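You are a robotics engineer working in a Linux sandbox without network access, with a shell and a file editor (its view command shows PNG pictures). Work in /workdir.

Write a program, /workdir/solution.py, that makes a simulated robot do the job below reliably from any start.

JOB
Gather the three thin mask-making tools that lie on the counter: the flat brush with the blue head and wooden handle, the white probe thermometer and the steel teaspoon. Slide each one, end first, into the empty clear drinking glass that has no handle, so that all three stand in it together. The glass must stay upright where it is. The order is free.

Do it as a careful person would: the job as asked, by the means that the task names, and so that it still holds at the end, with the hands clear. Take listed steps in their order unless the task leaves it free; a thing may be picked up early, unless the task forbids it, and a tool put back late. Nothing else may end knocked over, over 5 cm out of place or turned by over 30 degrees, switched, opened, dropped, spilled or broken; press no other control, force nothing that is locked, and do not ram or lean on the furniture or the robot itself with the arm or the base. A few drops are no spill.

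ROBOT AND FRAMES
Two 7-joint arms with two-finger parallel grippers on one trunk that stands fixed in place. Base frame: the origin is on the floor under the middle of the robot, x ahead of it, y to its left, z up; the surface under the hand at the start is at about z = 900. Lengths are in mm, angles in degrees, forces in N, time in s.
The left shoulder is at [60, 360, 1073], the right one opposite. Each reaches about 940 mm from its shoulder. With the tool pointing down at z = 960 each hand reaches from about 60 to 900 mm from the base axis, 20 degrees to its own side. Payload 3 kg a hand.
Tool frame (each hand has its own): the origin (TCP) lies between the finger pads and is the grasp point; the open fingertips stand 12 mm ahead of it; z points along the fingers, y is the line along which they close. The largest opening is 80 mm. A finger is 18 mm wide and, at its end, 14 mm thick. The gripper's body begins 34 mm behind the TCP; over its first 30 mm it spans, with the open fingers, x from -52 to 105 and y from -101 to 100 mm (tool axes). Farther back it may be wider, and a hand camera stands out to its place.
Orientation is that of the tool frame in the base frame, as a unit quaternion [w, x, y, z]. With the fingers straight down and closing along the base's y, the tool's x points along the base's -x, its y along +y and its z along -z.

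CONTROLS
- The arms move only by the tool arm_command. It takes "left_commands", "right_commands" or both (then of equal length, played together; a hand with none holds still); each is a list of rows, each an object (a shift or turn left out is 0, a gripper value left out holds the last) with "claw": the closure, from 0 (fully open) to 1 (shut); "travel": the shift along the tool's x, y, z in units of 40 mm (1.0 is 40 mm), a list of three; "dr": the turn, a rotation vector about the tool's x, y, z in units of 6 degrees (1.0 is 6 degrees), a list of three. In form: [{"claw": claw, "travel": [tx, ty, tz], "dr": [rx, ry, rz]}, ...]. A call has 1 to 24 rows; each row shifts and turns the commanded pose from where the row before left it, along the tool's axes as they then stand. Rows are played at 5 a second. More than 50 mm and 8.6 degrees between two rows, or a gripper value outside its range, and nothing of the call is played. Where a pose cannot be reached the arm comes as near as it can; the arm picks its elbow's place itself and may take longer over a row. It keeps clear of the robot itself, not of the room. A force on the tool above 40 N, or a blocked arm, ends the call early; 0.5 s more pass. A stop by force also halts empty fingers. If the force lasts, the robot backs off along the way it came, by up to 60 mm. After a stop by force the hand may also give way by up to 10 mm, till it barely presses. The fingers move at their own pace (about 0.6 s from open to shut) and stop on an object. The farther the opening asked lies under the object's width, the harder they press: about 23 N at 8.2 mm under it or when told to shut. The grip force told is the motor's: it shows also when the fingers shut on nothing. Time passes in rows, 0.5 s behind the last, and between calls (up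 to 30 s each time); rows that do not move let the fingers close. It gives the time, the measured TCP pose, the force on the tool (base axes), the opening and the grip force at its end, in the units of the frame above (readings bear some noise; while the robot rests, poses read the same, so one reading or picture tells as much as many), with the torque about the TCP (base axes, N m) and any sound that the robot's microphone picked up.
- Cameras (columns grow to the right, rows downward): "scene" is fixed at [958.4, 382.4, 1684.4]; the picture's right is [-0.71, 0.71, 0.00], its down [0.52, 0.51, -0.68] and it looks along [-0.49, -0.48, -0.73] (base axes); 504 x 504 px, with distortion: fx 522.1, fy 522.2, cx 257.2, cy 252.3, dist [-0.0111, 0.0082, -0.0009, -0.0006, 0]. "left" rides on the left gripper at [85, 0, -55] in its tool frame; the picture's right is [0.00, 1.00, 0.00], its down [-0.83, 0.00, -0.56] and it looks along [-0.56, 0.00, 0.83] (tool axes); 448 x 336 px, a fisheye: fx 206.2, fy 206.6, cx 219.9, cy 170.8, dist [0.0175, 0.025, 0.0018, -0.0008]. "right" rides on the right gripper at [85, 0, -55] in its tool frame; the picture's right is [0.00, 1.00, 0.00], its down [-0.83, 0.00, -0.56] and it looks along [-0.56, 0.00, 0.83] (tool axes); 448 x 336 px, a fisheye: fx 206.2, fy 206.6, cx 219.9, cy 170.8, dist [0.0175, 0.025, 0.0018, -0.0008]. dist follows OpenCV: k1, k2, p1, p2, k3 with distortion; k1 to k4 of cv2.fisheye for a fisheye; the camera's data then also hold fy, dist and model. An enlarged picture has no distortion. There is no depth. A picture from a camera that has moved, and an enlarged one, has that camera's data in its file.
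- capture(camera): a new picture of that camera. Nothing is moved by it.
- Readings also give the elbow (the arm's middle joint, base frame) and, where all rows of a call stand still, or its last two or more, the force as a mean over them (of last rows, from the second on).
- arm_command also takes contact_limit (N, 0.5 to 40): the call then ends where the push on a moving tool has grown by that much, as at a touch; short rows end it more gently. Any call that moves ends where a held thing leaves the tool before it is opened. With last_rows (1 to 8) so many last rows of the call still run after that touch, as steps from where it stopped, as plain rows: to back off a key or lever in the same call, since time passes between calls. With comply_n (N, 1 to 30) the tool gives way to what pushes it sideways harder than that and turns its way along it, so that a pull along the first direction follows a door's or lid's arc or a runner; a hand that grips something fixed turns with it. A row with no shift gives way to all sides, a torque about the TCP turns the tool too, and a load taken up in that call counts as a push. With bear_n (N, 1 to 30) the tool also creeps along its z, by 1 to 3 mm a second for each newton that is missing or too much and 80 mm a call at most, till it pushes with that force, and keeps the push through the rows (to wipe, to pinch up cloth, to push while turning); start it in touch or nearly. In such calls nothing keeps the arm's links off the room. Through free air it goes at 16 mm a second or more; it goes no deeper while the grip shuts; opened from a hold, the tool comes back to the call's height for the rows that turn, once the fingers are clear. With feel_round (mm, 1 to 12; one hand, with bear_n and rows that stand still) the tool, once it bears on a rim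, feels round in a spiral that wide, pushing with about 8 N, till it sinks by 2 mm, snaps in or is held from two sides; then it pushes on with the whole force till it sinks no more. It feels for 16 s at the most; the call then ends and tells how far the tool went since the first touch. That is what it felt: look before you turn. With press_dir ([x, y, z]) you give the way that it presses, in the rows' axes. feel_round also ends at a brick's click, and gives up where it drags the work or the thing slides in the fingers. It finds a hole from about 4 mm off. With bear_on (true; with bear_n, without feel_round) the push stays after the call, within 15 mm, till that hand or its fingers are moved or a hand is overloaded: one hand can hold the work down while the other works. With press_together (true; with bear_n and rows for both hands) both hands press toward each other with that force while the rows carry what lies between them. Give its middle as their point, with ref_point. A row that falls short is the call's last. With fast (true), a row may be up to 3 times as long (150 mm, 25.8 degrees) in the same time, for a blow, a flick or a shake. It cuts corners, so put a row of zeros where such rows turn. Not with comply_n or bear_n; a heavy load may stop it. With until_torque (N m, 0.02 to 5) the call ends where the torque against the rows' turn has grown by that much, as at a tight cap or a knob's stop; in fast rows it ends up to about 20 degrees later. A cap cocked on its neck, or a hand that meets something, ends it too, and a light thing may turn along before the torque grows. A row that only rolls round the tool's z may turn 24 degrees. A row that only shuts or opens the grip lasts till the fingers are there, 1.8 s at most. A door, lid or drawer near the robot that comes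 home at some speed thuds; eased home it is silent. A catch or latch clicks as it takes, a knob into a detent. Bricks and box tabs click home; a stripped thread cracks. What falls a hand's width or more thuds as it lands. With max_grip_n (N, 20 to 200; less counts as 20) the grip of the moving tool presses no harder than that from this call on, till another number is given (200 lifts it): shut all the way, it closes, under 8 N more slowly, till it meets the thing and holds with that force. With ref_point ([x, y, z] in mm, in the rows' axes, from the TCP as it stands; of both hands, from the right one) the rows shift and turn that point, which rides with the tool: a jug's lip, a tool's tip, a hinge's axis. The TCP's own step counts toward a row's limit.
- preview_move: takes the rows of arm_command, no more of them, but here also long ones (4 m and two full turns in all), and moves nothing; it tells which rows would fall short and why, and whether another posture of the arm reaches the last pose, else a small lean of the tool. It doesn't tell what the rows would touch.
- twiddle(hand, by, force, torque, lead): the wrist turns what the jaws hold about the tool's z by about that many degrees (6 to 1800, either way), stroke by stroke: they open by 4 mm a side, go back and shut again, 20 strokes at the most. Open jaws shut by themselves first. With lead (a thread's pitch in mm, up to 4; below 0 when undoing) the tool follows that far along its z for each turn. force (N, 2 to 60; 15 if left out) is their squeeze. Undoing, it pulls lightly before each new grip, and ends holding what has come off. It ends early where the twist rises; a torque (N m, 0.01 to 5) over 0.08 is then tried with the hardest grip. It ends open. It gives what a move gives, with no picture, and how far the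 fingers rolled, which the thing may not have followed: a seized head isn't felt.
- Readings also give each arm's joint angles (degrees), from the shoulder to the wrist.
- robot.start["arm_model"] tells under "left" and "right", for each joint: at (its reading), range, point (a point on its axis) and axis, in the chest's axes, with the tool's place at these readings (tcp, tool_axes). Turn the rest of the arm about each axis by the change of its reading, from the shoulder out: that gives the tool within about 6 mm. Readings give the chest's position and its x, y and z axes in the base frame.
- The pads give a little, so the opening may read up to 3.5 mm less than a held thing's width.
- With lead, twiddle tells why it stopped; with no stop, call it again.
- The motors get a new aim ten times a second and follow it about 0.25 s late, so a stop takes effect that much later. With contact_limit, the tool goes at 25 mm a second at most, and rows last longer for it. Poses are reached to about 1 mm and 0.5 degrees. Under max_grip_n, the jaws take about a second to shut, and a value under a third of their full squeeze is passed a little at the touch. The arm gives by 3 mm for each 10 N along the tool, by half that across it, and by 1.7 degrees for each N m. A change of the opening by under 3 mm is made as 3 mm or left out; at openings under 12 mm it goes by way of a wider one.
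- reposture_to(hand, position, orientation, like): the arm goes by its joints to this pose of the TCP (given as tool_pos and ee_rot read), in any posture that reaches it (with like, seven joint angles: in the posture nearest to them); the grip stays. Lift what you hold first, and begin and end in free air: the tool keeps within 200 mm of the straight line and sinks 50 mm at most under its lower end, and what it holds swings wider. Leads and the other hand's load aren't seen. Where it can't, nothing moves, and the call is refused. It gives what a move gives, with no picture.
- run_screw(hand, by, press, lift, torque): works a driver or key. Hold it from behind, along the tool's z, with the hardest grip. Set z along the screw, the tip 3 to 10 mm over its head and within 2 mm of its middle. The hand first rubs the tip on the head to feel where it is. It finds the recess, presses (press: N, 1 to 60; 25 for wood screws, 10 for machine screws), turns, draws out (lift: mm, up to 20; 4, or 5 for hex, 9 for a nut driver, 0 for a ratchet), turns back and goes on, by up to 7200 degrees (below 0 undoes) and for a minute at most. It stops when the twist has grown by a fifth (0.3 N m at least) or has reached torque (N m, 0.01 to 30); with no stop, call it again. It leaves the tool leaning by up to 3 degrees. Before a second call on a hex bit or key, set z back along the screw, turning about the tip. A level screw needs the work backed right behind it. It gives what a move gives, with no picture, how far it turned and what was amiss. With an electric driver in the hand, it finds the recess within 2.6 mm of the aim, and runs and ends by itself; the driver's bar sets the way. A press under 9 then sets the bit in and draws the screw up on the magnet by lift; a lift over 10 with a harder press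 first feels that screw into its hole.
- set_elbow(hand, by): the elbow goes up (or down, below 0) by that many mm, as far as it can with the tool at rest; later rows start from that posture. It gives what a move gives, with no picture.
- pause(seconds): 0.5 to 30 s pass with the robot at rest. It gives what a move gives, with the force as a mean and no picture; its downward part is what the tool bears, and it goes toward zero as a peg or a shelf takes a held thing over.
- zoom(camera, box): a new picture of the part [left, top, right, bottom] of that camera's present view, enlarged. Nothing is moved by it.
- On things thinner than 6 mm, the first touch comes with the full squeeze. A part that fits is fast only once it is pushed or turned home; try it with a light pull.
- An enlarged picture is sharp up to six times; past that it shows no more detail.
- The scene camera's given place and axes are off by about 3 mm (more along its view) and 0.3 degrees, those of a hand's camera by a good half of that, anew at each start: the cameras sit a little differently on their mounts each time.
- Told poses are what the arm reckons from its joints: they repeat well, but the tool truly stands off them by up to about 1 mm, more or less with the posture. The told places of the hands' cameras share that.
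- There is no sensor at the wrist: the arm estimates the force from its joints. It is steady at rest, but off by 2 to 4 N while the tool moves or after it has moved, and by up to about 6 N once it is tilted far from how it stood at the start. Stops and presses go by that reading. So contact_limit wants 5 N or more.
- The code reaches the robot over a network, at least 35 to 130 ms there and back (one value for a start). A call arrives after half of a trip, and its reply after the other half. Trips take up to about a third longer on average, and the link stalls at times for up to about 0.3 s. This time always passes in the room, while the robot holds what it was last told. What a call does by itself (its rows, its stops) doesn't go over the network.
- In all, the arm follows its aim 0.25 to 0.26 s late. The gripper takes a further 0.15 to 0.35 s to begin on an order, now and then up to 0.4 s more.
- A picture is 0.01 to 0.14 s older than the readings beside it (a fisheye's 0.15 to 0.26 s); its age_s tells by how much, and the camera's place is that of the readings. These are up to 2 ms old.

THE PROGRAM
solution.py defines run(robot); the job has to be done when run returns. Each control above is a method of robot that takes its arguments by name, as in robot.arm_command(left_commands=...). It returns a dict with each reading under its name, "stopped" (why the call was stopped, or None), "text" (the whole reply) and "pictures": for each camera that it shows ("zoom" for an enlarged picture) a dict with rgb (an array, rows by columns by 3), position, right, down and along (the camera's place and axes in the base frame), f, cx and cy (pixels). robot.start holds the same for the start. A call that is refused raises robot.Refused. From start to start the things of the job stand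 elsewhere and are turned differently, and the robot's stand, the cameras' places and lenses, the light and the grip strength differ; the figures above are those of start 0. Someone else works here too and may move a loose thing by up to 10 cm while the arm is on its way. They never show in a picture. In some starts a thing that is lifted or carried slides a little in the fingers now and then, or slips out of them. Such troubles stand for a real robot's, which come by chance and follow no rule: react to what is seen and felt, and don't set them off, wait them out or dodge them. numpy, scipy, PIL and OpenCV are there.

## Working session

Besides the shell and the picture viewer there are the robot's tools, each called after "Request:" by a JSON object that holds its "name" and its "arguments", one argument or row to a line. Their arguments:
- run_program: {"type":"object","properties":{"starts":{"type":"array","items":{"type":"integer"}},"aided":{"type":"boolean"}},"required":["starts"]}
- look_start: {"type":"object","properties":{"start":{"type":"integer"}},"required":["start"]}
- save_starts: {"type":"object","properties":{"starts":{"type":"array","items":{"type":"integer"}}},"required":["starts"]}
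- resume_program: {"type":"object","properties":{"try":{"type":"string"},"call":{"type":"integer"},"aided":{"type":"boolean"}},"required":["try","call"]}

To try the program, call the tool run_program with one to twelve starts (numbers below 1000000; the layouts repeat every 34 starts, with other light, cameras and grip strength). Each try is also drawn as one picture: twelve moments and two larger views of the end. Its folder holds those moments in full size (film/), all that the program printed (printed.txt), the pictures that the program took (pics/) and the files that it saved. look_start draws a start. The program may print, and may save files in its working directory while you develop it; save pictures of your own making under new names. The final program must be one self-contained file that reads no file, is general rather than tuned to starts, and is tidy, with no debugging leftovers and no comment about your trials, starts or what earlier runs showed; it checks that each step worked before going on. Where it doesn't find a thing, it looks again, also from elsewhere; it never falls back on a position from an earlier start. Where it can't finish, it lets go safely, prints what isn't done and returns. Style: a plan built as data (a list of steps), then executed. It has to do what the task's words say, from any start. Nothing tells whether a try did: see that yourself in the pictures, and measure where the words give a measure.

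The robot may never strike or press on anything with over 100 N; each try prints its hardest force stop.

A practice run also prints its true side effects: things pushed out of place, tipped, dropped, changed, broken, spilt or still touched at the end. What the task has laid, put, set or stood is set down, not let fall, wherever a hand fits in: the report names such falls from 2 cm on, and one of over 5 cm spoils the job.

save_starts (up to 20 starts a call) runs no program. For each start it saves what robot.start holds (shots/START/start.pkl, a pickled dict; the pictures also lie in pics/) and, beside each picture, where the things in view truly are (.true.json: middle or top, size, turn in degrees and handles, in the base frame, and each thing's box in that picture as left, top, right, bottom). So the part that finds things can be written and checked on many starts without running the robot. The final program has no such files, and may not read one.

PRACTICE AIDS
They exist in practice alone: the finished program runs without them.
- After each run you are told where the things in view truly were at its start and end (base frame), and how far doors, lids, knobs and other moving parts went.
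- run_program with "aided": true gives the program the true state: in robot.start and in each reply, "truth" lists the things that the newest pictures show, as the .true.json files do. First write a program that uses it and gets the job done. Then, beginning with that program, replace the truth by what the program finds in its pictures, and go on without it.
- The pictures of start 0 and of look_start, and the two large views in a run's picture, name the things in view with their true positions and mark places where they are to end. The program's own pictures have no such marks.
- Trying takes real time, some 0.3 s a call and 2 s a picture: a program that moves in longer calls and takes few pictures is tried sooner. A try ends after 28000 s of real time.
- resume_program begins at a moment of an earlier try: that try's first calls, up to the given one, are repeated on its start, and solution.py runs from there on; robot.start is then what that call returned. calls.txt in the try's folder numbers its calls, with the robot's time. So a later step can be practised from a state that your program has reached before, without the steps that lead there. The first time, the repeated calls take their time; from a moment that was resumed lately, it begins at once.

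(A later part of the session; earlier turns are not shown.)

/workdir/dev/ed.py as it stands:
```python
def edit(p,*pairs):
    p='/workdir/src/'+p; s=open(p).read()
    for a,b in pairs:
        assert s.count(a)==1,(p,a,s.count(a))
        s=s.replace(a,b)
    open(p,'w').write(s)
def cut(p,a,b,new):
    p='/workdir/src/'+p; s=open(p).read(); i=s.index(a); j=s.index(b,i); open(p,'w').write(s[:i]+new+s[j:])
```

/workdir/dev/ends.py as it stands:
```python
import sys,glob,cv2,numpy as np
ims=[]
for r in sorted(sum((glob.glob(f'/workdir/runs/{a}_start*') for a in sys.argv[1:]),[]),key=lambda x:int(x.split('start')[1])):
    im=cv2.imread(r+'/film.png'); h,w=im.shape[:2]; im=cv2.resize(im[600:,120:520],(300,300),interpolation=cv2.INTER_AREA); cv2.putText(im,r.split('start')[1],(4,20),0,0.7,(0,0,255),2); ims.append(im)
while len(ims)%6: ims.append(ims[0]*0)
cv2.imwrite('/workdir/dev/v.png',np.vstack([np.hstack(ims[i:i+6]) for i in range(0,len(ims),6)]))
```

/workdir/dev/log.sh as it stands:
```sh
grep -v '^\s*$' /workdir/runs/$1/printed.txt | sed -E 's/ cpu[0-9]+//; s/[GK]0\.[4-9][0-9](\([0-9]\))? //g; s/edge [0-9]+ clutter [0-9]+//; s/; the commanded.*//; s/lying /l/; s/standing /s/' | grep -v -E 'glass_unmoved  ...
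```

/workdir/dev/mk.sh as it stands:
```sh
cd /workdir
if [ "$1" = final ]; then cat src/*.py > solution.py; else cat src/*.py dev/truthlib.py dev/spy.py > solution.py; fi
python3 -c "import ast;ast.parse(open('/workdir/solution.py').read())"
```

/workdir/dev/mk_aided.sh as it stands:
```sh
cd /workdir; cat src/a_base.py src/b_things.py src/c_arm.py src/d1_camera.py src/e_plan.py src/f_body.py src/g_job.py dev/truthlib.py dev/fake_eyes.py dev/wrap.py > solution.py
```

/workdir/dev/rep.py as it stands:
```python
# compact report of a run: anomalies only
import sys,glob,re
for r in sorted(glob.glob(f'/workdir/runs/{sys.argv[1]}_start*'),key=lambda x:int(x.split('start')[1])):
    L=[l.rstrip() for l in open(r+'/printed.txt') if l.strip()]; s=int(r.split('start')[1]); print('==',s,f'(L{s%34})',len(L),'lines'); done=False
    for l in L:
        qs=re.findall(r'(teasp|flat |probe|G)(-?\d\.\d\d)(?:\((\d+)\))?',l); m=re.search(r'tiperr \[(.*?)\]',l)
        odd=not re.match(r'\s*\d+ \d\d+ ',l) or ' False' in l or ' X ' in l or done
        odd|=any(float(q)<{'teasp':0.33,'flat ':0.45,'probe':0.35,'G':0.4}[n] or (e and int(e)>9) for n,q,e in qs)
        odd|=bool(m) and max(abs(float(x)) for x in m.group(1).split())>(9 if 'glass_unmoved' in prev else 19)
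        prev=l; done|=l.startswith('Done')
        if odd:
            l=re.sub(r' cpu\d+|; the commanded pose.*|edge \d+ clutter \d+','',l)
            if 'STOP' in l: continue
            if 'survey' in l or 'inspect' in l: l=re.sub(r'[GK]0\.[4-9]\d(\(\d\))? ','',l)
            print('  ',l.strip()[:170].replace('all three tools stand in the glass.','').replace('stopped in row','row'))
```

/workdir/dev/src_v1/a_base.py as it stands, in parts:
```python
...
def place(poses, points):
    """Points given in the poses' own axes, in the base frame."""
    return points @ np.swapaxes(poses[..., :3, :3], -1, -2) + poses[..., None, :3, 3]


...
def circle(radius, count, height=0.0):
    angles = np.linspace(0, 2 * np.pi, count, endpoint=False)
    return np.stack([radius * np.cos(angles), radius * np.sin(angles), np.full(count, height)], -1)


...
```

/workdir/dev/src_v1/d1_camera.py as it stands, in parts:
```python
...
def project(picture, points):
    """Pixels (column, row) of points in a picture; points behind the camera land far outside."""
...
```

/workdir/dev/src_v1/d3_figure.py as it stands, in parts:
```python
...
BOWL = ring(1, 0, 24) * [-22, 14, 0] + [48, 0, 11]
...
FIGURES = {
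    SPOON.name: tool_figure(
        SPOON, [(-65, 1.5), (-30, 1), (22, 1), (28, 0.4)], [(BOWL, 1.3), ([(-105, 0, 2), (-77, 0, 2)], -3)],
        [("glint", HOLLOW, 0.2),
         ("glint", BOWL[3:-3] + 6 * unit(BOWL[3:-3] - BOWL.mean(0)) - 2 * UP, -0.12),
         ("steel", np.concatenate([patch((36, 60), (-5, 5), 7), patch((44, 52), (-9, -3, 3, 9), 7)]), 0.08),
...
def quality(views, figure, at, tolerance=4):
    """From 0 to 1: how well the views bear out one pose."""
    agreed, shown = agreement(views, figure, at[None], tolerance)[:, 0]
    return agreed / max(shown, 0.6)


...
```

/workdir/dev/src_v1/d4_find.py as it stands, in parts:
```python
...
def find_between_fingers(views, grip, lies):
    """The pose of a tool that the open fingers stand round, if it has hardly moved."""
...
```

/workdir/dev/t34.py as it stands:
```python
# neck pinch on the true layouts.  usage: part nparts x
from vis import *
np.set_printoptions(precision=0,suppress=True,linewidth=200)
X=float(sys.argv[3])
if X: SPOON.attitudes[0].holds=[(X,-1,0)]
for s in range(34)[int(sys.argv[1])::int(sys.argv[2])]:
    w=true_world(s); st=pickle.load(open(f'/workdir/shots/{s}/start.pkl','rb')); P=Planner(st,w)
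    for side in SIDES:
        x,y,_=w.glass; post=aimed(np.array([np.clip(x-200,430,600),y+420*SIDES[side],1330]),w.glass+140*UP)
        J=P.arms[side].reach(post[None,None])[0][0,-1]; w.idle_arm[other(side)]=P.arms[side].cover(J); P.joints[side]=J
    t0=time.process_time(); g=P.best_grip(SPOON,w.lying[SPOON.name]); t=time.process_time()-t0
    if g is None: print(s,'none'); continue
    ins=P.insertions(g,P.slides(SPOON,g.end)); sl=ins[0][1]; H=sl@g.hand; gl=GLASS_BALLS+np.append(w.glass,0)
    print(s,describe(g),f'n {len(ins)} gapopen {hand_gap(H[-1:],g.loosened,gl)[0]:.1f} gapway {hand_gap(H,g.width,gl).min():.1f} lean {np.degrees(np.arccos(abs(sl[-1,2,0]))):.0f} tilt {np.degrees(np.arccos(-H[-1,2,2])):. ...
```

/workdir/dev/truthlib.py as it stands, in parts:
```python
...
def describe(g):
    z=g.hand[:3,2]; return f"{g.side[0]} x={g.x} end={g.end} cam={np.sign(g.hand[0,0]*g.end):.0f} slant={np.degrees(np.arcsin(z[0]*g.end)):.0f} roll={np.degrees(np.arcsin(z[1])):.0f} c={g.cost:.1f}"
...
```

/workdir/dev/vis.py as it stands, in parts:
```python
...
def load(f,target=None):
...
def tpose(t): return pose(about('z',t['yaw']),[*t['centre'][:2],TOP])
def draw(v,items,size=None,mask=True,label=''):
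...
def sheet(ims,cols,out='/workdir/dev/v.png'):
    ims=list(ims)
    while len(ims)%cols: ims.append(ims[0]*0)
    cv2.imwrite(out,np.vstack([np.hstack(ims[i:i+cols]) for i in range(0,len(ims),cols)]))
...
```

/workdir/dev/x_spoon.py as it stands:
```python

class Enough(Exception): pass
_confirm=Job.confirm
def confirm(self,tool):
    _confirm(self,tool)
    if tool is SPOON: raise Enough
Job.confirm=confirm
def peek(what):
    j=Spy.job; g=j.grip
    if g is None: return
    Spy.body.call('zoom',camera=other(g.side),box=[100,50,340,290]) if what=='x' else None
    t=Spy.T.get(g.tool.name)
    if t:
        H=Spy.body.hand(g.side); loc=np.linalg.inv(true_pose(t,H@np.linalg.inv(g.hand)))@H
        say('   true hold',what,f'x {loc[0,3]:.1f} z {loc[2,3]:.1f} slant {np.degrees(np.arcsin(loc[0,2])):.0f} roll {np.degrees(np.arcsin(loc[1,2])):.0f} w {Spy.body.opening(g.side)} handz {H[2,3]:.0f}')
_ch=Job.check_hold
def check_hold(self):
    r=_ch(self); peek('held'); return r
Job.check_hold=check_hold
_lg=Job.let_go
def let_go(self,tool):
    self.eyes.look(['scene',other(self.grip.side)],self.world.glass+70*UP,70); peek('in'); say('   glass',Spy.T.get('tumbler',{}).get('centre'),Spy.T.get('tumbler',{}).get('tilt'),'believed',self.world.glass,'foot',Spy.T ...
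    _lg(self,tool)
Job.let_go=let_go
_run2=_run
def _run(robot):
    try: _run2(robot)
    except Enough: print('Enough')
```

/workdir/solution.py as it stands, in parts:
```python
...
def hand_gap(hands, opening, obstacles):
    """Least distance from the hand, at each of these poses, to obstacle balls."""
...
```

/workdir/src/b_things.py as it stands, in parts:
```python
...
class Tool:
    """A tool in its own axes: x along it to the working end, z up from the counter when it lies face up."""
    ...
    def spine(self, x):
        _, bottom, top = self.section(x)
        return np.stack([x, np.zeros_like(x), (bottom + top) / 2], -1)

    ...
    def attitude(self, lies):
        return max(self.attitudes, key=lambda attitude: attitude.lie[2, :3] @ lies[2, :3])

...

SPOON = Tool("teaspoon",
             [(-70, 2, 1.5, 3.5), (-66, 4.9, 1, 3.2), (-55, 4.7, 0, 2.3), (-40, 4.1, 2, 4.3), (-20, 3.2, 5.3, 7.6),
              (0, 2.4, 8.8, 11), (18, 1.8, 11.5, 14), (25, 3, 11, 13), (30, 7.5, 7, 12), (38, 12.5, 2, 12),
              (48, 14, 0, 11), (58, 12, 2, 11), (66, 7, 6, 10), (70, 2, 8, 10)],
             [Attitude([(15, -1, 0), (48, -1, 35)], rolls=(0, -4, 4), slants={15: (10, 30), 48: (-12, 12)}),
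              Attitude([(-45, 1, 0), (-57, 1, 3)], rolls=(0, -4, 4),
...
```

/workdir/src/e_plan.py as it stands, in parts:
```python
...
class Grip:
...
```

```bash
cd /workdir/dev && export OMP_NUM_THREADS=1 OPENBLAS_NUM_THREADS=1 && sed -n 20,40p vis.py && cat > t39.py <<'E'
from vis import *
np.set_printoptions(precision=1,suppress=True,linewidth=200)
ims=[]
for f in sorted(glob.glob('/workdir/runs/04[01]_start*/log*_straddled.pkl')):
    d=load(f); side,x,end,gh=d['grip']; last=d['world']['lying'][d['tool']]; g=Grip(side,SPOON,SPOON.attitude(last),x,end,gh,0)
    lies=find_between_fingers(d['V'],g,last); off=(lies@gh-last@gh)[:3,3]@last[:3,:3]; T=tpose(d['truth']['teaspoon'])
    print(f[14:],'off',off,'true off',(T@gh-last@gh)[:3,3]@last[:3,:3],'q',round(quality(d['V'],FIGURES[SPOON.name],lies),2),'qlast',round(quality(d['V'],FIGURES[SPOON.name],last),2),describe(g)[:32])
    if 'start73' in f or 'start45' in f:
        v=d['V'][0]; im=np.ascontiguousarray(v.picture['rgb'][...,::-1]).copy()
        for P,c in ((lies,(0,0,255)),(last,(0,255,0))):
            for p in project(v.picture,place(P,np.concatenate([BOWL,SPOON.spine(np.linspace(-70,25,12))]))): cv2.circle(im,np.int32(p).tolist(),1,c,-1)
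        ims.append(cv2.resize(im,(500,500)))
cv2.imwrite('v.png',np.hstack(ims))
E
python3 t39.py
```

```text
    if mask:
        m=cv2.resize(np.isfinite(v.hidden_beyond).astype(np.uint8),im.shape[1::-1],interpolation=0)
        cs,_=cv2.findContours(m,cv2.RETR_LIST,cv2.CHAIN_APPROX_SIMPLE); cv2.drawContours(im,cs,-1,(255,0,255),1)
    for fig,P,col in items:
        eye=(v.picture['position']-P[:3,3])@P[:3,:3]; px=project(v.picture,place(P,fig.nodes(eye[None])[0]))
        for a,b in zip(*fig.links):
            if np.abs(px[[a,b]]).max()<2000: cv2.line(im,tuple(int(x*16) for x in px[a]),tuple(int(x*16) for x in px[b]),col,1,cv2.LINE_AA,4)
    if size: im=cv2.resize(im,(size,size),interpolation=cv2.INTER_AREA)
    cv2.putText(im,label,(3,14),0,0.45,(0,0,255),1)
    return im
def sheet(ims,cols,out='/workdir/dev/v.png'):
    ims=list(ims)
    while len(ims)%cols: ims.append(ims[0]*0)
    cv2.imwrite(out,np.vstack([np.hstack(ims[i:i+cols]) for i in range(0,len(ims),cols)]))
def edgeim(v,size):
    e=(v.edge_gaps==0).any(1); im=np.zeros(e.shape[1:]+(3,),np.uint8); im[e[0]]=(0,160,0); im[e[1]]=255
    for c,col in (('wood',(0,60,120)),('blue',(160,0,0)),('red',(0,0,255)),('steel',(70,70,70)),('yellow',(0,110,110))): im=np.maximum(im,(v.amount(c)[...,None]*col).astype(np.uint8))
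    return cv2.resize(im,(size,size),interpolation=cv2.INTER_AREA)
040_start50/log03_straddled.pkl off [0.4 0.2 0. ] true off [3.1 3.3 0. ] q 0.44 qlast 0.42 l x=15 end=-1 cam=1 slant=30 rol
040_start52/log03_straddled.pkl off [-1.6  0.7  0. ] true off [ 0.2 -0.2  0. ] q 0.44 qlast 0.4 l x=15 end=-1 cam=1 slant=30 rol
040_start62/log03_straddled.pkl off [-1.3  0.4  0. ] true off [-0.5 -1.6  0. ] q 0.44 qlast 0.41 l x=15 end=-1 cam=1 slant=30 rol
040_start76/log03_straddled.pkl off [-1.   0.1  0. ] true off [-1.9 -0.4  0. ] q 0.43 qlast 0.42 l x=15 end=-1 cam=1 slant=30 rol
041_start43/log03_straddled.pkl off [ 2.2 -0.4  0. ] true off [2.3 2.  0. ] q 0.33 qlast 0.29 l x=15 end=-1 cam=-1 slant=20 ro
041_start43/log08_straddled.pkl off [1.9 1.8 0. ] true off [1.9 1.2 0. ] q 0.42 qlast 0.36 l x=15 end=-1 cam=1 slant=20 rol
041_start43/log13_straddled.pkl off [0.9 0.9 0. ] true off [-0.6  0.8  0. ] q 0.45 qlast 0.4 l x=15 end=-1 cam=1 slant=20 rol
041_start45/log03_straddled.pkl off [2.5 0.2 0. ] true off [2.2 1.2 0. ] q 0.36 qlast 0.34 l x=15 end=-1 cam=-1 slant=10 ro
041_start46/log03_straddled.pkl off [ 0.9 -0.4  0. ] true off [1.7 2.1 0. ] q 0.43 qlast 0.4 l x=15 end=-1 cam=1 slant=10 rol
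041_start49/log03_straddled.pkl off [-1. -1.  0.] true off [ 2.8 -1.8  0. ] q 0.43 qlast 0.38 l x=15 end=-1 cam=1 slant=30 rol
041_start49/log07_straddled.pkl off [-0.1 -1.3  0. ] true off [ 1.3 -0.   0. ] q 0.46 qlast 0.39 r x=15 end=-1 cam=1 slant=30 rol
041_start57/log05_straddled.pkl off [ 1.  -0.2  0. ] true off [ 1.3 -1.5  0. ] q 0.35 qlast 0.31 l x=15 end=-1 cam=-1 slant=10 ro
041_start73/log03_straddled.pkl off [-30.5  18.9   0. ] true off [-55.9  16.3   0. ] q 0.24 qlast -0.0 l x=15 end=-1 cam=1 slant=10 rol
041_start73/log06_straddled.pkl off [ 1.4 -0.1  0. ] true off [1.6 1.4 0. ] q 0.39 qlast 0.37 l x=15 end=-1 cam=1 slant=30 rol
```

View /workdir/dev/v.png

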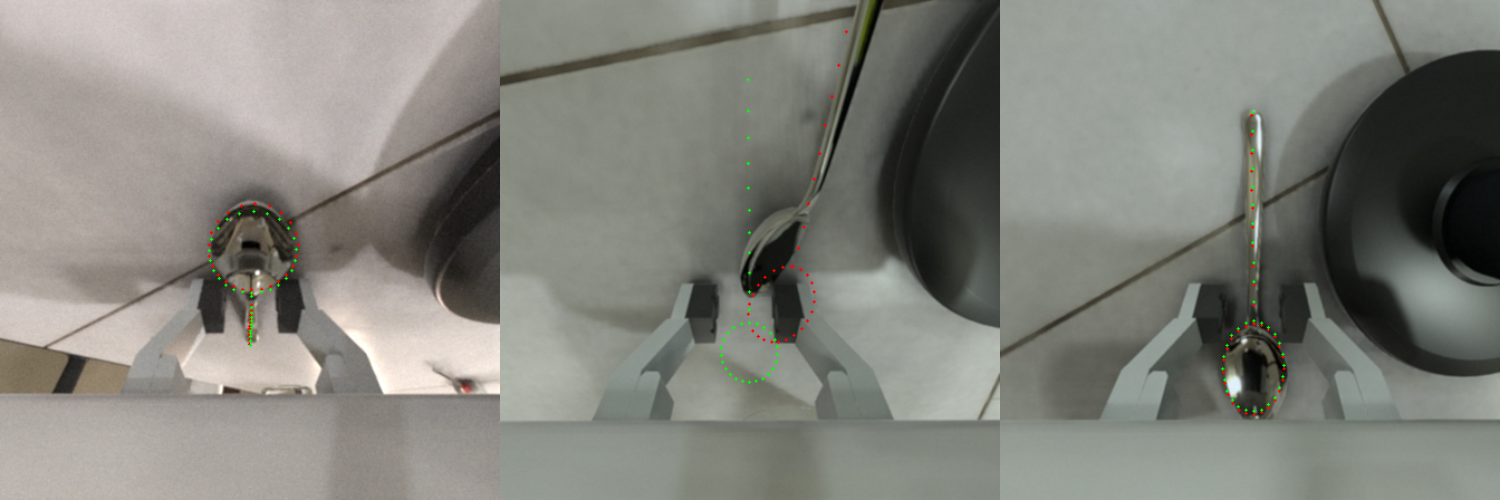

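```bash
cd /workdir && sed -e '/^class Enough/,/^Job.confirm=confirm/d' -e '/^_run2=_run/,$d' dev/x_spoon.py > dev/x_peek.py && sh dev/mk.sh && cat dev/x_peek.py >> solution.py && python3 -c "import ast;ast.parse(open('solution.py').read())" && tail -5 solution.py | cut -c1-100
```

```text
_lg=Job.let_go
def let_go(self,tool):
    self.eyes.look(['scene',other(self.grip.side)],self.world.glass+70*UP,70); peek('in'); say('   g
    _lg(self,tool)
Job.let_go=let_go
```

Request:
{"name": "run_program", "arguments": {
  "starts": [62,71,72,73,75,76],
  "aided": true
}}

```text
start 62: the program ran to its end; ended at 306 s after 132 calls; force stops 0; side effects: none; picture: runs/042_start62/film.png
truly, at the start (base frame, mm): flat brush middle [682.0, -149.0, 906.0], turned 2.0 degrees; tumbler middle [714.0, -61.0, 946.0], turned 27.0 degrees; probe thermometer middle [865.0, -145.0, 907.0], turned 86.0 degrees; teaspoon middle [705.0, 219.0, 907.0], turned -149.0 degrees
truly, at the end (base frame, mm): flat brush middle [698.0, -94.0, 1002.0], turned 71.0 degrees; tumbler middle [714.0, -61.0, 946.0], turned 27.0 degrees; probe thermometer middle [733.0, -33.0, 992.0], turned -96.0 degrees; teaspoon middle [720.0, -84.0, 971.0], turned -20.0 degrees
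truly, parts that move: left cupboard door turns from 0 (shut) to 108 (open) degrees: 0 at the start, 0 to 0 on the way, 0 at the end; right cupboard door turns from 0 (shut) to 108 (open) degrees: 0 at the start, 0 to 0 on the way, 0 at the end; inner ring knob turns from 0 (shut) to 150 (open) degrees: 0 at the start, 0 to 0 on the way, 0 at the end

start 71: the program ran to its end; ended at 344 s after 135 calls; force stops 0; side effects: none; picture: runs/042_start71/film.png
truly, at the start (base frame, mm): flat brush middle [505.0, -53.0, 906.0], turned -86.0 degrees; tumbler middle [661.0, 182.0, 946.0], turned -65.0 degrees; probe thermometer middle [726.0, -394.0, 907.0], turned -44.0 degrees; teaspoon middle [607.0, 40.0, 907.0], turned -62.0 degrees; inner ring knob middle [871.0, -394.0, 958.0], turned to 0.0 degrees (shut 0.0, open 150.0)
truly, at the end (base frame, mm): flat brush middle [627.0, 173.0, 999.0], turned 174.0 degrees; tumbler middle [661.0, 182.0, 946.0], turned -65.0 degrees; probe thermometer middle [668.0, 214.0, 991.0], turned -129.0 degrees; teaspoon middle [666.0, 190.0, 969.0], turned 38.0 degrees
truly, parts that move: inner ring knob turns from 0 (shut) to 150 (open) degrees: 0 at the start, 0 to 0 on the way, 0 at the end; blender speed dial turns from 0 (shut) to 100 (open) degrees: 0 at the start, 0 to 0 on the way, 0 at the end; outer ring knob turns from 0 (shut) to 150 (open) degrees: 0 at the start, 0 to 0 on the way, 0 at the end

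start 72: the program ran to its end; ended at 329 s after 131 calls; force stops 0; side effects: none; picture: runs/042_start72/film.png
truly, at the start (base frame, mm): flat brush middle [628.0, -40.0, 906.0], turned -81.0 degrees; tumbler middle [746.0, 39.0, 946.0], turned 22.0 degrees; probe thermometer middle [722.0, -285.0, 907.0], turned -145.0 degrees; teaspoon middle [611.0, 232.0, 907.0], turned 7.0 degrees; blender lid middle [855.0, 300.0, 922.0], turned -90.0 degrees
truly, at the end (base frame, mm): flat brush middle [734.0, 73.0, 1001.0], turned 134.0 degrees; tumbler middle [746.0, 39.0, 946.0], turned 22.0 degrees; probe thermometer middle [716.0, 48.0, 989.0], turned -28.0 degrees; teaspoon middle [755.0, 36.0, 969.0], turned -15.0 degrees
truly, parts that move: left cupboard door turns from 0 (shut) to 108 (open) degrees: 0 at the start, 0 to 0 on the way, 0 at the end; inner ring knob turns from 0 (shut) to 150 (open) degrees: 0 at the start, 0 to 0 on the way, 0 at the end; right cupboard door turns from 0 (shut) to 108 (open) degrees: 0 at the start, 0 to 0 on the way, 0 at the end; outer ring knob turns from 0 (shut) to 150 (open) degrees: 0 at the start, 0 to 0 on the way, 0 at the end

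start 73: the program ran to its end; ended at 459 s after 202 calls; force stops 0; side effects: none; picture: runs/042_start73/film.png
truly, at the start (base frame, mm): flat brush middle [803.0, -89.0, 906.0], turned 43.0 degrees; tumbler middle [788.0, 76.0, 946.0], turned -20.0 degrees; probe thermometer middle [792.0, -448.0, 907.0], turned -148.0 degrees; teaspoon middle [785.0, 220.0, 907.0], turned -98.0 degrees
truly, at the end (base frame, mm): flat brush middle [761.0, 96.0, 1009.0], turned -53.0 degrees; tumbler middle [788.0, 76.0, 946.0], turned -20.0 degrees; probe thermometer middle [811.0, 86.0, 997.0], turned 171.0 degrees; teaspoon middle [800.0, 83.0, 970.0], turned -6.0 degrees
truly, parts that move: blender speed dial turns from 0 (shut) to 100 (open) degrees: 0 at the start, 0 to 0 on the way, 0 at the end; left cupboard door turns from 0 (shut) to 108 (open) degrees: 0 at the start, 0 to 0 on the way, 0 at the end; inner ring knob turns from 0 (shut) to 150 (open) degrees: 0 at the start, 0 to 0 on the way, 0 at the end; right cupboard door turns from 0 (shut) to 108 (open) degrees: 0 at the start, 0 to 0 on the way, 0 at the end; outer ring knob turns from 0 (shut) to 150 (open) degrees: 0 at the start, 0 to 0 on the way, 0 at the end

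start 75: the program ran to its end; ended at 377 s after 160 calls; force stops 0; side effects: none; picture: runs/042_start75/film.png
truly, at the start (base frame, mm): flat brush middle [658.0, -264.0, 906.0], turned 179.0 degrees; tumbler middle [734.0, 118.0, 946.0], turned 14.0 degrees; probe thermometer middle [632.0, 11.0, 907.0], turned 172.0 degrees; teaspoon middle [611.0, 415.0, 907.0], turned 30.0 degrees
truly, at the end (base frame, mm): flat brush middle [767.0, 124.0, 1000.0], turned 30.0 degrees; tumbler middle [734.0, 118.0, 946.0], turned 14.0 degrees; probe thermometer middle [738.0, 150.0, 990.0], turned -118.0 degrees; teaspoon middle [741.0, 130.0, 970.0], turned 33.0 degrees
truly, parts that move: left cupboard door turns from 0 (shut) to 108 (open) degrees: 0 at the start, 0 to 0 on the way, 0 at the end; blender speed dial turns from 0 (shut) to 100 (open) degrees: 0 at the start, 0 to 0 on the way, 0 at the end; inner ring knob turns from 0 (shut) to 150 (open) degrees: 0 at the start, 0 to 0 on the way, 0 at the end; right cupboard door turns from 0 (shut) to 108 (open) degrees: 0 at the start, 0 to 0 on the way, 0 at the end

start 76: the program ran to its end; ended at 403 s after 168 calls; force stops 0; side effects: none; picture: runs/042_start76/film.png
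truly, at the start (base frame, mm): flat brush middle [808.0, -54.0, 906.0], turned 92.0 degrees; tumbler middle [655.0, 38.0, 946.0], turned -159.0 degrees; probe thermometer middle [725.0, -306.0, 907.0], turned -49.0 degrees; teaspoon middle [627.0, 337.0, 907.0], turned -121.0 degrees; blender lid middle [855.0, 250.0, 922.0], turned -90.0 degrees
truly, at the end (base frame, mm): flat brush middle [625.0, 56.0, 999.0], turned 133.0 degrees; tumbler middle [655.0, 38.0, 946.0], turned -159.0 degrees; probe thermometer middle [660.0, 7.0, 988.0], turned 86.0 degrees; teaspoon middle [666.0, 42.0, 969.0], turned -9.0 degrees
truly, parts that move: left cupboard door turns from 0 (shut) to 108 (open) degrees: 0 at the start, 0 to 0 on the way, 0 at the end; inner ring knob turns from 0 (shut) to 150 (open) degrees: 0 at the start, 0 to 0 on the way, 0 at the end; blender speed dial turns from 0 (shut) to 100 (open) degrees: 0 at the start, 0 to 0 on the way, 0 at the end
```

```bash
cd /workdir && python3 dev/rep.py 042 | grep -v "true hold\|glass \[" | cut -c1-150
```

```text
== 62 (L28) 33 lines
   172 12 look_at_held True flat 0.68(4) r x=-50 end=1 cam=1 slant=31 r w16 tipmoved 6 tiperr [ 17.  15. -18.]
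   Done: 
== 71 (L3) 33 lines
   86 06 look_at_held True teasp0.40(7) r x=15 end=-1 cam=1 slant=29 r w5 tipmoved 5 tiperr [ 2. -4. 10.]
   273 15 straddled True probe0.21(3)
   Done: 
== 72 (L4) 33 lines
   Done: 
== 73 (L5) 44 lines
   61 03 straddled False
   Trouble: row 5 (right hand): the held thing left the tool
   439 27 inspect_glass  flat 0.59(2) probe0.50(4) teasp0.34(12) teasp0.15(342) teasp0.22(81) teasp0.17(264) glass(2) lying 0 standing 3
   Done: 
== 75 (L7) 36 lines
   5 00 survey True G0.68(14) flat 0.59(3) probe0.47(4) teasp0.41(3) glass(2) lying 3 standing 0
   73 03 straddled False
   359 22 inspect_glass  flat 0.52(3) probe0.40(5) teasp0.31(10) teasp0.18(182) teasp0.15(266) teasp0.16(208) glass(3) lying 0 standing 3
   Done: 
== 76 (L8) 39 lines
   4 00 survey True G0.71(11) flat 0.68(4) probe0.40(5) teasp0.42(3) glass(2) lying 3 standing 0
   80 06 look_at_held True teasp0.54(3) l x=15 end=-1 cam=1 slant=29 r w5 tipmoved 11 tiperr [-5.  2. 10.]
   Trouble: row 4 (right hand): the held thing left the tool
   Done: 
```

```bash
cd /workdir && python3 - <<'E'
import glob,pickle
for r in sorted(glob.glob('runs/042_start*')):
    f=sorted(glob.glob(r+'/log*_inspect_glass.pkl'))[-1]; T=pickle.load(open(f,'rb'))['truth']
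    print(r[5:],[(n[:5],T[n]['foot_top_z']) for n in ('teaspoon','flat brush','probe thermometer')],T['tumbler']['tilt'])
E
sh dev/log.sh 042_start75 | sed -n 1,8p; sh dev/log.sh 042_start73 | grep -B4 -A3 Trouble; python3 dev/ends.py 042
```

```text
042_start62 [('teasp', [910.0, 1032.0]), ('flat ', [912.0, 1091.0]), ('probe', [904.0, 1080.0])] 0
042_start71 [('teasp', [909.0, 1028.0]), ('flat ', [909.0, 1090.0]), ('probe', [904.0, 1079.0])] 0
042_start72 [('teasp', [910.0, 1027.0]), ('flat ', [908.0, 1094.0]), ('probe', [907.0, 1071.0])] 0
042_start73 [('teasp', [912.0, 1027.0]), ('flat ', [912.0, 1107.0]), ('probe', [905.0, 1089.0])] 0
042_start75 [('teasp', [908.0, 1032.0]), ('flat ', [911.0, 1089.0]), ('probe', [905.0, 1076.0])] 0
042_start76 [('teasp', [911.0, 1027.0]), ('flat ', [910.0, 1087.0]), ('probe', [904.0, 1073.0])] 0
    5 00 survey True G0.68(14) flat 0.59(3) probe0.47(4) teasp0.41(3) glass(2) l3 s0 
   65 02 look_again  teasp0.58(2) 
   73 03 straddled False  
   75 04 look_again  teasp0.46(1) 
   93 05 look_again  teasp0.52(1) 
  102 06 straddled True teasp0.52(2) 
  105 07 look_at_held True teasp0.49(3) l x=15 end=-1 cam=1 slant=31 r w5 tipmoved 1 tiperr [ 3. -0.  1.]
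  105    true hold held x 15.4 z 15.9 slant -30 roll 9 w 5.3 handz 962
  168 12 straddled True flat 0.73(1) 
  172 13 look_at_held True flat 0.72(0) r x=53 end=-1 cam=1 slant=-10  w35 tipmoved 4 tiperr [ 1. -0.  3.]
  172    true hold held x 48.1 z 18.7 slant 12 roll -5 w 35.0 handz 963
  193   STOP stopped in row 5 (right hand): the held thing left the tool
Trouble: stopped in row 5 (right hand): the held thing left the tool
  204 14 survey True flat 0.68(4) probe0.43(5) glass(3) l2 s1 
  232 15 inspect_glass  teasp0.43(1) glass(2) l2 s1
  269 16 look_again  flat 0.67(6) 
```

View /workdir/dev/v.png

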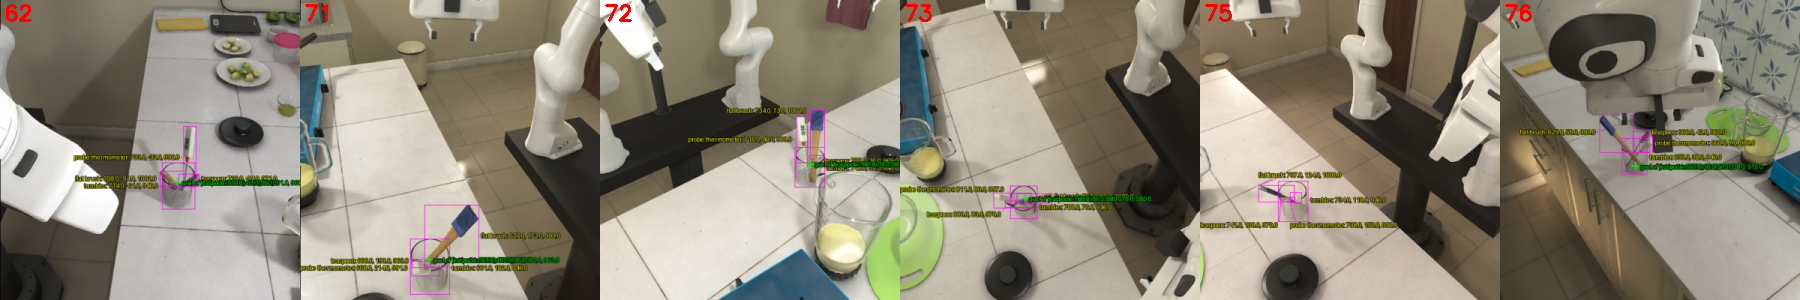

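```bash
cd /workdir/dev && export OMP_NUM_THREADS=1 OPENBLAS_NUM_THREADS=1 && cat > t40.py <<'E'
from vis import *
ims=[]
for r in ('042_start73','042_start75'):
    for f in sorted(glob.glob(f'/workdir/runs/{r}/log0[2-4]*.pkl')):
        d=load(f); t=d['truth']['teaspoon']; print(f[14:],t['centre'],t['yaw'],t['tilt'],d['hands']['left'][:3,3])
        ims.append(draw(d['V'][0],[],330,False,f[18:-4]))
sheet(ims,6)
E
python3 t40.py; head -4 ../runs/042_start75/touch.txt | cut -c1-90; for s in 73 75; do echo $s; sed -n 20,45p ../runs/038_start$s/calls.txt | awk '{printf "%s %s; ", $2, substr($4,1,4)}'; echo; done
```

```text
042_start73/log02_look_again.pkl [785.0, 220.0, 907.0] -98.0 0 [779.5 191.8 984.5]
042_start73/log03_straddled.pkl [777.0, 278.0, 923.0] -95.0 26 [782.2 207.3 916.8]
042_start73/log04_look_again.pkl [778.0, 282.0, 907.0] -95.0 18 [779.7 194.7 984.2]
042_start75/log02_look_again.pkl [611.0, 415.0, 907.0] 30.0 0 [658.2 444.1 977.1]
042_start75/log03_straddled.pkl [608.0, 318.0, 907.0] 29.0 13 [626.2 424.2 916.2]
042_start75/log04_look_again.pkl [608.0, 318.0, 907.0] 29.0 13 [656.7 440.4 977.6]
68 left None z 933.6 planned 0.0 F [0.7, 0.6, 0.0] None
70 left None z 918.3 planned 0.0 F [1.9, 1.2, 0.7] None
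72 left None z 915.3 planned 0.0 F [0.9, 0.8, 0.7] stopped in row 8 (left hand): the force
97 left None z 934.7 planned 0.0 F [2.5, 0.4, -1.4] None
73
24.4 zoom; 24.8 zoom; 32.9 zoom; 33.4 zoom; 33.7 zoom; 39.4 arm_; 42.2 arm_; 42.2 zoom; 42.7 zoom; 43.1 zoom; 48.8 arm_; 51.9 arm_; 51.9 zoom; 55.6 arm_; 57.4 arm_; 59.8 arm_; 60.6 arm_; 60.6 zoom; 62.9 arm_; 64.2 arm_; 64.3 zoom; 64.7 zoom; 65.0 zoom; 72.0 arm_; 72.0 zoom; 72.4 zoom; 
75
26.1 zoom; 26.5 zoom; 35.7 zoom; 36.2 zoom; 36.7 zoom; 42.7 arm_; 45.5 arm_; 45.6 zoom; 46.1 zoom; 46.5 zoom; 61.2 arm_; 65.0 arm_; 65.1 zoom; 68.6 arm_; 70.4 arm_; 73.0 arm_; 73.8 arm_; 73.9 zoom; 76.1 arm_; 76.3 zoom; 77.1 zoom; 77.5 zoom; 77.8 zoom; 80.1 zoom; 80.5 zoom; 80.9 zoom; 
```

View /workdir/dev/v.png

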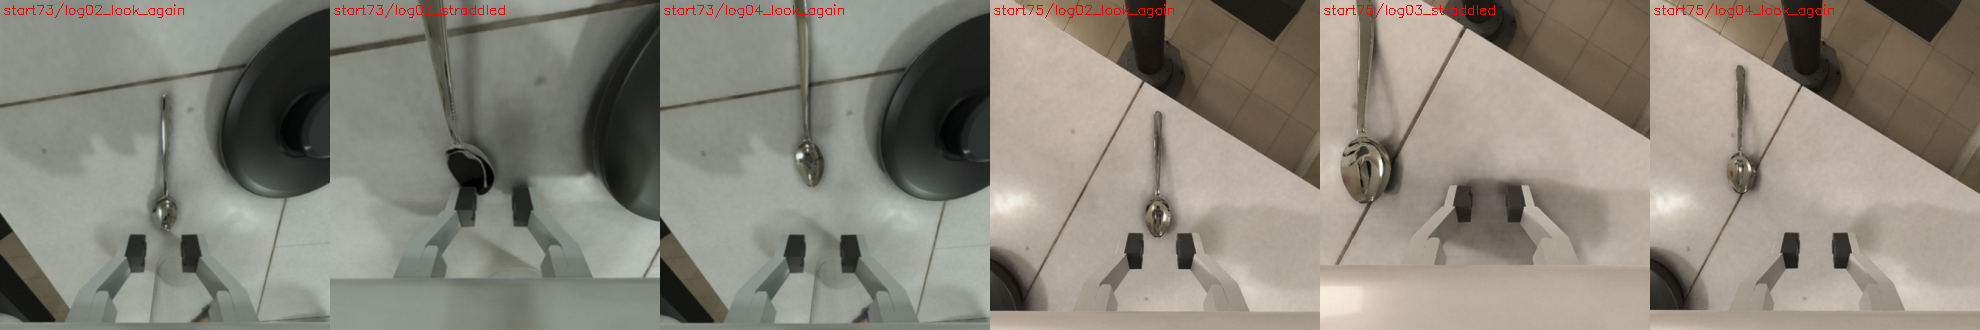

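```bash
cd /workdir && sh dev/mk.sh final && diff dev/final_v1.py solution.py; awk 'length>120{print FILENAME": "FNR}' solution.py; python3 -m pyflakes solution.py 2>&1 | head -5; md5sum solution.py
```

```text
155c155
<     steepest: dict = field(default_factory=dict)    # x of a part that flips easily: how far the fingers may slant there
---
>     slants: dict = field(default_factory=dict)      # x of a grip: the least and the most that the fingers may slant
203c203
<              [Attitude([(50, -1, 0)], rolls=(0, -4, 4), steepest={50: 12}),
---
>              [Attitude([(15, -1, 0), (48, -1, 35)], rolls=(0, -4, 4), slants={15: (10, 30), 48: (-12, 12)}),
232,233c232,233
< GLASS_BALLS = np.concatenate([balls(circle(RIM_RADIUS, 40, RIM_HEIGHT - 1), 2.0)]
<                              + [balls(circle(glass_inside(z) - 5, 14, z), 9.0) for z in (12, 30, 48, 64, 79)])
---
> GLASS_BALLS = np.concatenate([balls(circle(RIM_RADIUS, count, z), 2.0) for count, z in ((40, 90), (28, 81), (28, 72))]
>                              + [balls(circle(glass_inside(z) - 5, 14, z), 9.0) for z in (12, 28, 44, 59)])
1043a1044,1048
>     def loosened(self):
>         """The opening that lets the tool go: small for a thin part, so that the fingers fit in the glass's mouth."""
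>         return self.opening if self.width > 8 else self.width + FINGER_ROOM
> 
>     @property
1052c1057
<         if slant > attitude.steepest.get(x, slant):
---
>         if slant != np.clip(slant, *attitude.slants.get(x, (-90, 90))):
1083c1088,1092
<     """Poses of a tool with this end on the glass's floor, leaning toward +x, and how much lean each lacks."""
---
>     """Poses of a tool with this end on the glass's floor, leaning toward +x, and their costs.
> 
>     The fingers follow a short tool into the glass's mouth. To leave them room there, it may also stand nearer the
>     middle, or stop just short of the floor.
>     """
1097,1099c1106,1111
<             found += [(at, leans[i]) for at in (room[[0, -1]] if len(room) > 4 else room[-1:])]
<     leans = np.array([lean for _, lean in found])
<     return np.array([at for at, _ in found]), leans.max() - leans
---
>             if aside == 0 and tool.half < GLASS_HEIGHT:
>                 found += [(shifted(at, over * UP), over - leans[i] / 3) for at in room[::-3] for over in (0, 6)]
>             else:
>                 found += [(at, -leans[i] / 3) for at in (room[[0, -1]] if len(room) > 4 else room[-1:])]
>     stands, costs = map(np.array, zip(*found))
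>     return stands, costs - costs.min()
1156c1168
<             stands, lacking = stands_of(tool, end)
---
>             stands, costs = stands_of(tool, end)
1158c1170
<             costs = lacking / 3 + shortfall(wall_gap(tool.at(ways[:, :-1])).min(1), 4, 10, 3)
---
>             costs = costs + shortfall(wall_gap(tool.at(ways[:, :-1])).min(1), 4, 10, 3)
1197a1210
>         pads = place(hands, np.outer((-1, 1), (0, grip.loosened / 2 + 7, 0))) - self.world.glass
1199c1212
<                  + shortfall(hand_height(hands), 15, 40, 4))
---
>                  + shortfall(hand_height(hands), 15, 40, 4) + UNFIT * (wall_gap(balls(pads, 9.0)) < 4))
1202c1215,1216
<         costs = costs[order] + shortfall(hand_gap(hands[order], grip.opening, obstacles), 6, 25, 10)
---
>         least, gap = 6 if self.world.standing else 4, hand_gap(hands[order], grip.loosened, obstacles)
>         costs = costs[order] + shortfall(gap, least, 25, 10) + shortfall(gap, least, 9, 8)
1209,1211c1223,1225
<         gap = np.minimum(hand_gap(ways[:, :-1:2], grip.width, obstacles).min(1),
<                          hand_gap(away, grip.opening, obstacles).min(1))
<         costs = costs + shortfall(gap, 6, 20, 4)
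---
>         gap = np.minimum(hand_gap(ways[:, [0, 3, 6, 7]], grip.width, obstacles).min(1),
>                          hand_gap(away, grip.loosened, obstacles).min(1))
>         costs = costs + shortfall(gap, least, 20, 4)
1235c1249,1251
<         for grip in varied(grips, 32):
---
>         for tried, grip in enumerate(varied(grips, 64)):
>             if options and tried >= 32:
>                 break
1557c1573
<         self.body.open_to(side, self.grip.opening)
---
>         self.body.open_to(side, self.grip.loosened)
1638c1654,1656
<         self.body.move(side, [*way[1:], shifted(way[-1], -6 * UP)], step=3, angle=1.5, contact_limit=6)
---
>         deeper = shifted(way[-1], np.outer((-3, -6), UP))
>         deeper = deeper[hand_gap(deeper, self.grip.loosened, self.world.obstacles(side, tool)) > 3]
>         self.body.move(side, [*way[1:], *deeper], step=3, angle=1.5, contact_limit=6)
python3.13: No module named pyflakes
3d14f57986f1ec7e3639f001f3a4d5e3  solution.py
```

```bash
cd /workdir/dev && python3 - <<'E'
from ed import *
edit('b_things.py',('SPOON = Tool("teaspoon",','# The spoon is best held by its neck: the bowl, squeezed edge to edge, can flip out of the fingers.\nSPOON = Tool("teaspoon",'))
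edit('e_plan.py',
("""        least, gap = 6 if self.world.standing else 4, hand_gap(hands[order], grip.loosened, obstacles)
""","""        least = 6 if self.world.standing else 4     # the glass's place is better known than that of the tools in it
        gap = hand_gap(hands[order], grip.loosened, obstacles)
"""),
("""        if slant != np.clip(slant, *attitude.slants.get(x, (-90, 90))):
""","""        least, most = attitude.slants.get(x, (slant, slant))
        if not least <= slant <= most:
"""))
E
cd .. && sh dev/mk.sh final && awk 'length>120{print FILENAME": "FNR}' solution.py; md5sum solution.py; cp solution.py dev/final_v2.py; cd dev && OMP_NUM_THREADS=1 python3 t34.py 5 17 0
```

```text
26205109f7130d7da9597234fe6efa29  solution.py
5 l x=15 end=-1 cam=1 slant=10 roll=0 c=18.8 n 104 gapopen 7.0 gapway 9.4 lean 30 tilt 50 tcp [ 8.  2. 97.] foot 17 t4
22 l x=15 end=-1 cam=1 slant=30 roll=0 c=14.8 n 120 gapopen 7.5 gapway 10.6 lean 24 tilt 36 tcp [ 5.  0. 96.] foot 11 t11
```

Request:
{"name": "run_program", "arguments": {
  "starts": [77,78,79,80,81,82]
}}

```text
start 77: the program ran to its end; ended at 320 s after 125 calls; force stops 0; side effects: none; picture: runs/043_start77/film.png
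truly, at the start (base frame, mm): flat brush middle [568.0, -308.0, 906.0], turned 75.0 degrees; tumbler middle [647.0, -23.0, 946.0], turned 66.0 degrees; probe thermometer middle [741.0, -279.0, 907.0], turned 87.0 degrees; teaspoon middle [705.0, 340.0, 907.0], turned 33.0 degrees
truly, at the end (base frame, mm): flat brush middle [625.0, 5.0, 1000.0], turned 109.0 degrees; tumbler middle [647.0, -23.0, 946.0], turned 66.0 degrees; probe thermometer middle [620.0, -37.0, 988.0], turned 21.0 degrees; teaspoon middle [656.0, -26.0, 969.0], turned -34.0 degrees
truly, parts that move: inner ring knob turns from 0 (shut) to 150 (open) degrees: 0 at the start, 0 to 0 on the way, 0 at the end; right cupboard door turns from 0 (shut) to 108 (open) degrees: 0 at the start, 0 to 0 on the way, 0 at the end; outer ring knob turns from 0 (shut) to 150 (open) degrees: 0 at the start, 0 to 0 on the way, 0 at the end
Done: all three tools stand in the glass.

start 78: the program ran to its end; ended at 327 s after 124 calls; force stops 0; side effects: none; picture: runs/043_start78/film.png
truly, at the start (base frame, mm): flat brush middle [653.0, -138.0, 906.0], turned 81.0 degrees; tumbler middle [878.0, -14.0, 946.0], turned 104.0 degrees; probe thermometer middle [861.0, -283.0, 907.0], turned -79.0 degrees; teaspoon middle [707.0, 258.0, 907.0], turned 3.0 degrees
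truly, at the end (base frame, mm): flat brush middle [864.0, 14.0, 1007.0], turned 154.0 degrees; tumbler middle [878.0, -14.0, 946.0], turned 104.0 degrees; probe thermometer middle [853.0, 3.0, 988.0], turned -43.0 degrees; teaspoon middle [888.0, -14.0, 969.0], turned -19.0 degrees
truly, parts that move: left cupboard door turns from 0 (shut) to 108 (open) degrees: 0 at the start, 0 to 0 on the way, 0 at the end; inner ring knob turns from 0 (shut) to 150 (open) degrees: 0 at the start, 0 to 0 on the way, 0 at the end; blender speed dial turns from 0 (shut) to 100 (open) degrees: 0 at the start, 0 to 0 on the way, 0 at the end; right cupboard door turns from 0 (shut) to 108 (open) degrees: 0 at the start, 0 to 0 on the way, 0 at the end
Done: all three tools stand in the glass.

start 79: the program ran to its end; ended at 336 s after 129 calls; force stops 0; side effects: none; picture: runs/043_start79/film.png
truly, at the start (base frame, mm): flat brush middle [574.0, -294.0, 906.0], turned -103.0 degrees; tumbler middle [581.0, -35.0, 946.0], turned 127.0 degrees; probe thermometer middle [777.0, -92.0, 907.0], turned 97.0 degrees; teaspoon middle [715.0, 217.0, 907.0], turned 52.0 degrees; blender jug middle [961.0, -217.0, 1011.0], turned -15.0 degrees; inner ring knob middle [921.0, -444.0, 958.0], turned to 0.0 degrees (shut 0.0, open 150.0)
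truly, at the end (base frame, mm): flat brush middle [609.0, -18.0, 1000.0], turned 53.0 degrees; tumbler middle [581.0, -35.0, 946.0], turned 127.0 degrees; probe thermometer middle [569.0, -64.0, 989.0], turned 84.0 degrees; teaspoon middle [585.0, -25.0, 969.0], turned 58.0 degrees
truly, parts that move: inner ring knob turns from 0 (shut) to 150 (open) degrees: 0 at the start, 0 to 0 on the way, 0 at the end; blender speed dial turns from 0 (shut) to 100 (open) degrees: 0 at the start, 0 to 0 on the way, 0 at the end; left cupboard door turns from 0 (shut) to 108 (open) degrees: 0 at the start, 0 to 0 on the way, 0 at the end
Done: all three tools stand in the glass.

start 80: the program ran to its end; ended at 351 s after 142 calls; force stops 0; side effects: none; picture: runs/043_start80/film.png
truly, at the start (base frame, mm): flat brush middle [737.0, -301.0, 906.0], turned -64.0 degrees; tumbler middle [657.0, 221.0, 946.0], turned 118.0 degrees; probe thermometer middle [606.0, -353.0, 907.0], turned -62.0 degrees; teaspoon middle [764.0, 399.0, 907.0], turned -25.0 degrees
truly, at the end (base frame, mm): flat brush middle [639.0, 251.0, 999.0], turned 101.0 degrees; tumbler middle [657.0, 221.0, 946.0], turned 118.0 degrees; probe thermometer middle [627.0, 217.0, 988.0], turned -1.0 degrees; teaspoon middle [666.0, 216.0, 969.0], turned -46.0 degrees
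truly, parts that move: blender speed dial turns from 0 (shut) to 100 (open) degrees: 0 at the start, 0 to 0 on the way, 0 at the end; inner ring knob turns from 0 (shut) to 150 (open) degrees: 0 at the start, 0 to 0 on the way, 0 at the end; outer ring knob turns from 0 (shut) to 150 (open) degrees: 0 at the start, 0 to 0 on the way, 0 at the end
Done: all three tools stand in the glass.

start 81: the program ran to its end; ended at 446 s after 182 calls; force stops 0; side effects: none; picture: runs/043_start81/film.png
truly, at the start (base frame, mm): flat brush middle [616.0, -10.0, 906.0], turned 90.0 degrees; tumbler middle [694.0, -76.0, 946.0], turned 95.0 degrees; probe thermometer middle [652.0, -308.0, 907.0], turned 119.0 degrees; teaspoon middle [516.0, 307.0, 907.0], turned 69.0 degrees; blender lid middle [805.0, 300.0, 922.0], turned -90.0 degrees
truly, at the end (base frame, mm): flat brush middle [675.0, -52.0, 1001.0], turned 148.0 degrees; tumbler middle [694.0, -76.0, 946.0], turned 95.0 degrees; probe thermometer middle [664.0, -70.0, 988.0], turned -19.0 degrees; teaspoon middle [702.0, -81.0, 968.0], turned -34.0 degrees
truly, parts that move: left cupboard door turns from 0 (shut) to 108 (open) degrees: 0 at the start, 0 to 0 on the way, 0 at the end; inner ring knob turns from 0 (shut) to 150 (open) degrees: 0 at the start, 0 to 0 on the way, 0 at the end; right cupboard door turns from 0 (shut) to 108 (open) degrees: 0 at the start, 0 to 0 on the way, 0 at the end; outer ring knob turns from 0 (shut) to 150 (open) degrees: 0 at the start, 0 to 0 on the way, 0 at the end
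Trouble: stopped in row 4 (right hand): the held thing left the tool; the commanded pose is now the measured one
Done: all three tools stand in the glass.

start 82: the program ran to its end; ended at 381 s after 153 calls; force stops 0; side effects: none; picture: runs/043_start82/film.png
truly, at the start (base frame, mm): flat brush middle [626.0, -63.0, 906.0], turned 4.0 degrees; tumbler middle [786.0, -165.0, 946.0], turned 122.0 degrees; probe thermometer middle [586.0, -311.0, 907.0], turned -90.0 degrees; teaspoon middle [599.0, 353.0, 907.0], turned 106.0 degrees; blender lid middle [855.0, 250.0, 922.0], turned -90.0 degrees
truly, at the end (base frame, mm): flat brush middle [817.0, -177.0, 1002.0], turned 5.0 degrees; tumbler middle [786.0, -165.0, 946.0], turned 122.0 degrees; probe thermometer middle [761.0, -184.0, 989.0], turned 50.0 degrees; teaspoon middle [796.0, -165.0, 969.0], turned 9.0 degrees
truly, parts that move: left cupboard door turns from 0 (shut) to 108 (open) degrees: 0 at the start, 0 to 0 on the way, 0 at the end; inner ring knob turns from 0 (shut) to 150 (open) degrees: 0 at the start, 0 to 0 on the way, 0 at the end; right cupboard door turns from 0 (shut) to 108 (open) degrees: 0 at the start, 0 to 0 on the way, 0 at the end
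Done: all three tools stand in the glass.
```

```bash
cd /workdir && for d in runs/043_*; do echo "== $d"; grep -v '^\s*$' $d/printed.txt | sed 's/; the commanded.*//' | cut -c1-120 | uniq -c; done
```

```text
== runs/043_start77
      1 Done: all three tools stand in the glass.
== runs/043_start78
      1 Done: all three tools stand in the glass.
== runs/043_start79
      1 Done: all three tools stand in the glass.
== runs/043_start80
      1 Done: all three tools stand in the glass.
== runs/043_start81
      1 Trouble: stopped in row 4 (right hand): the held thing left the tool
      1 Done: all three tools stand in the glass.
== runs/043_start82
      1 Done: all three tools stand in the glass.
```

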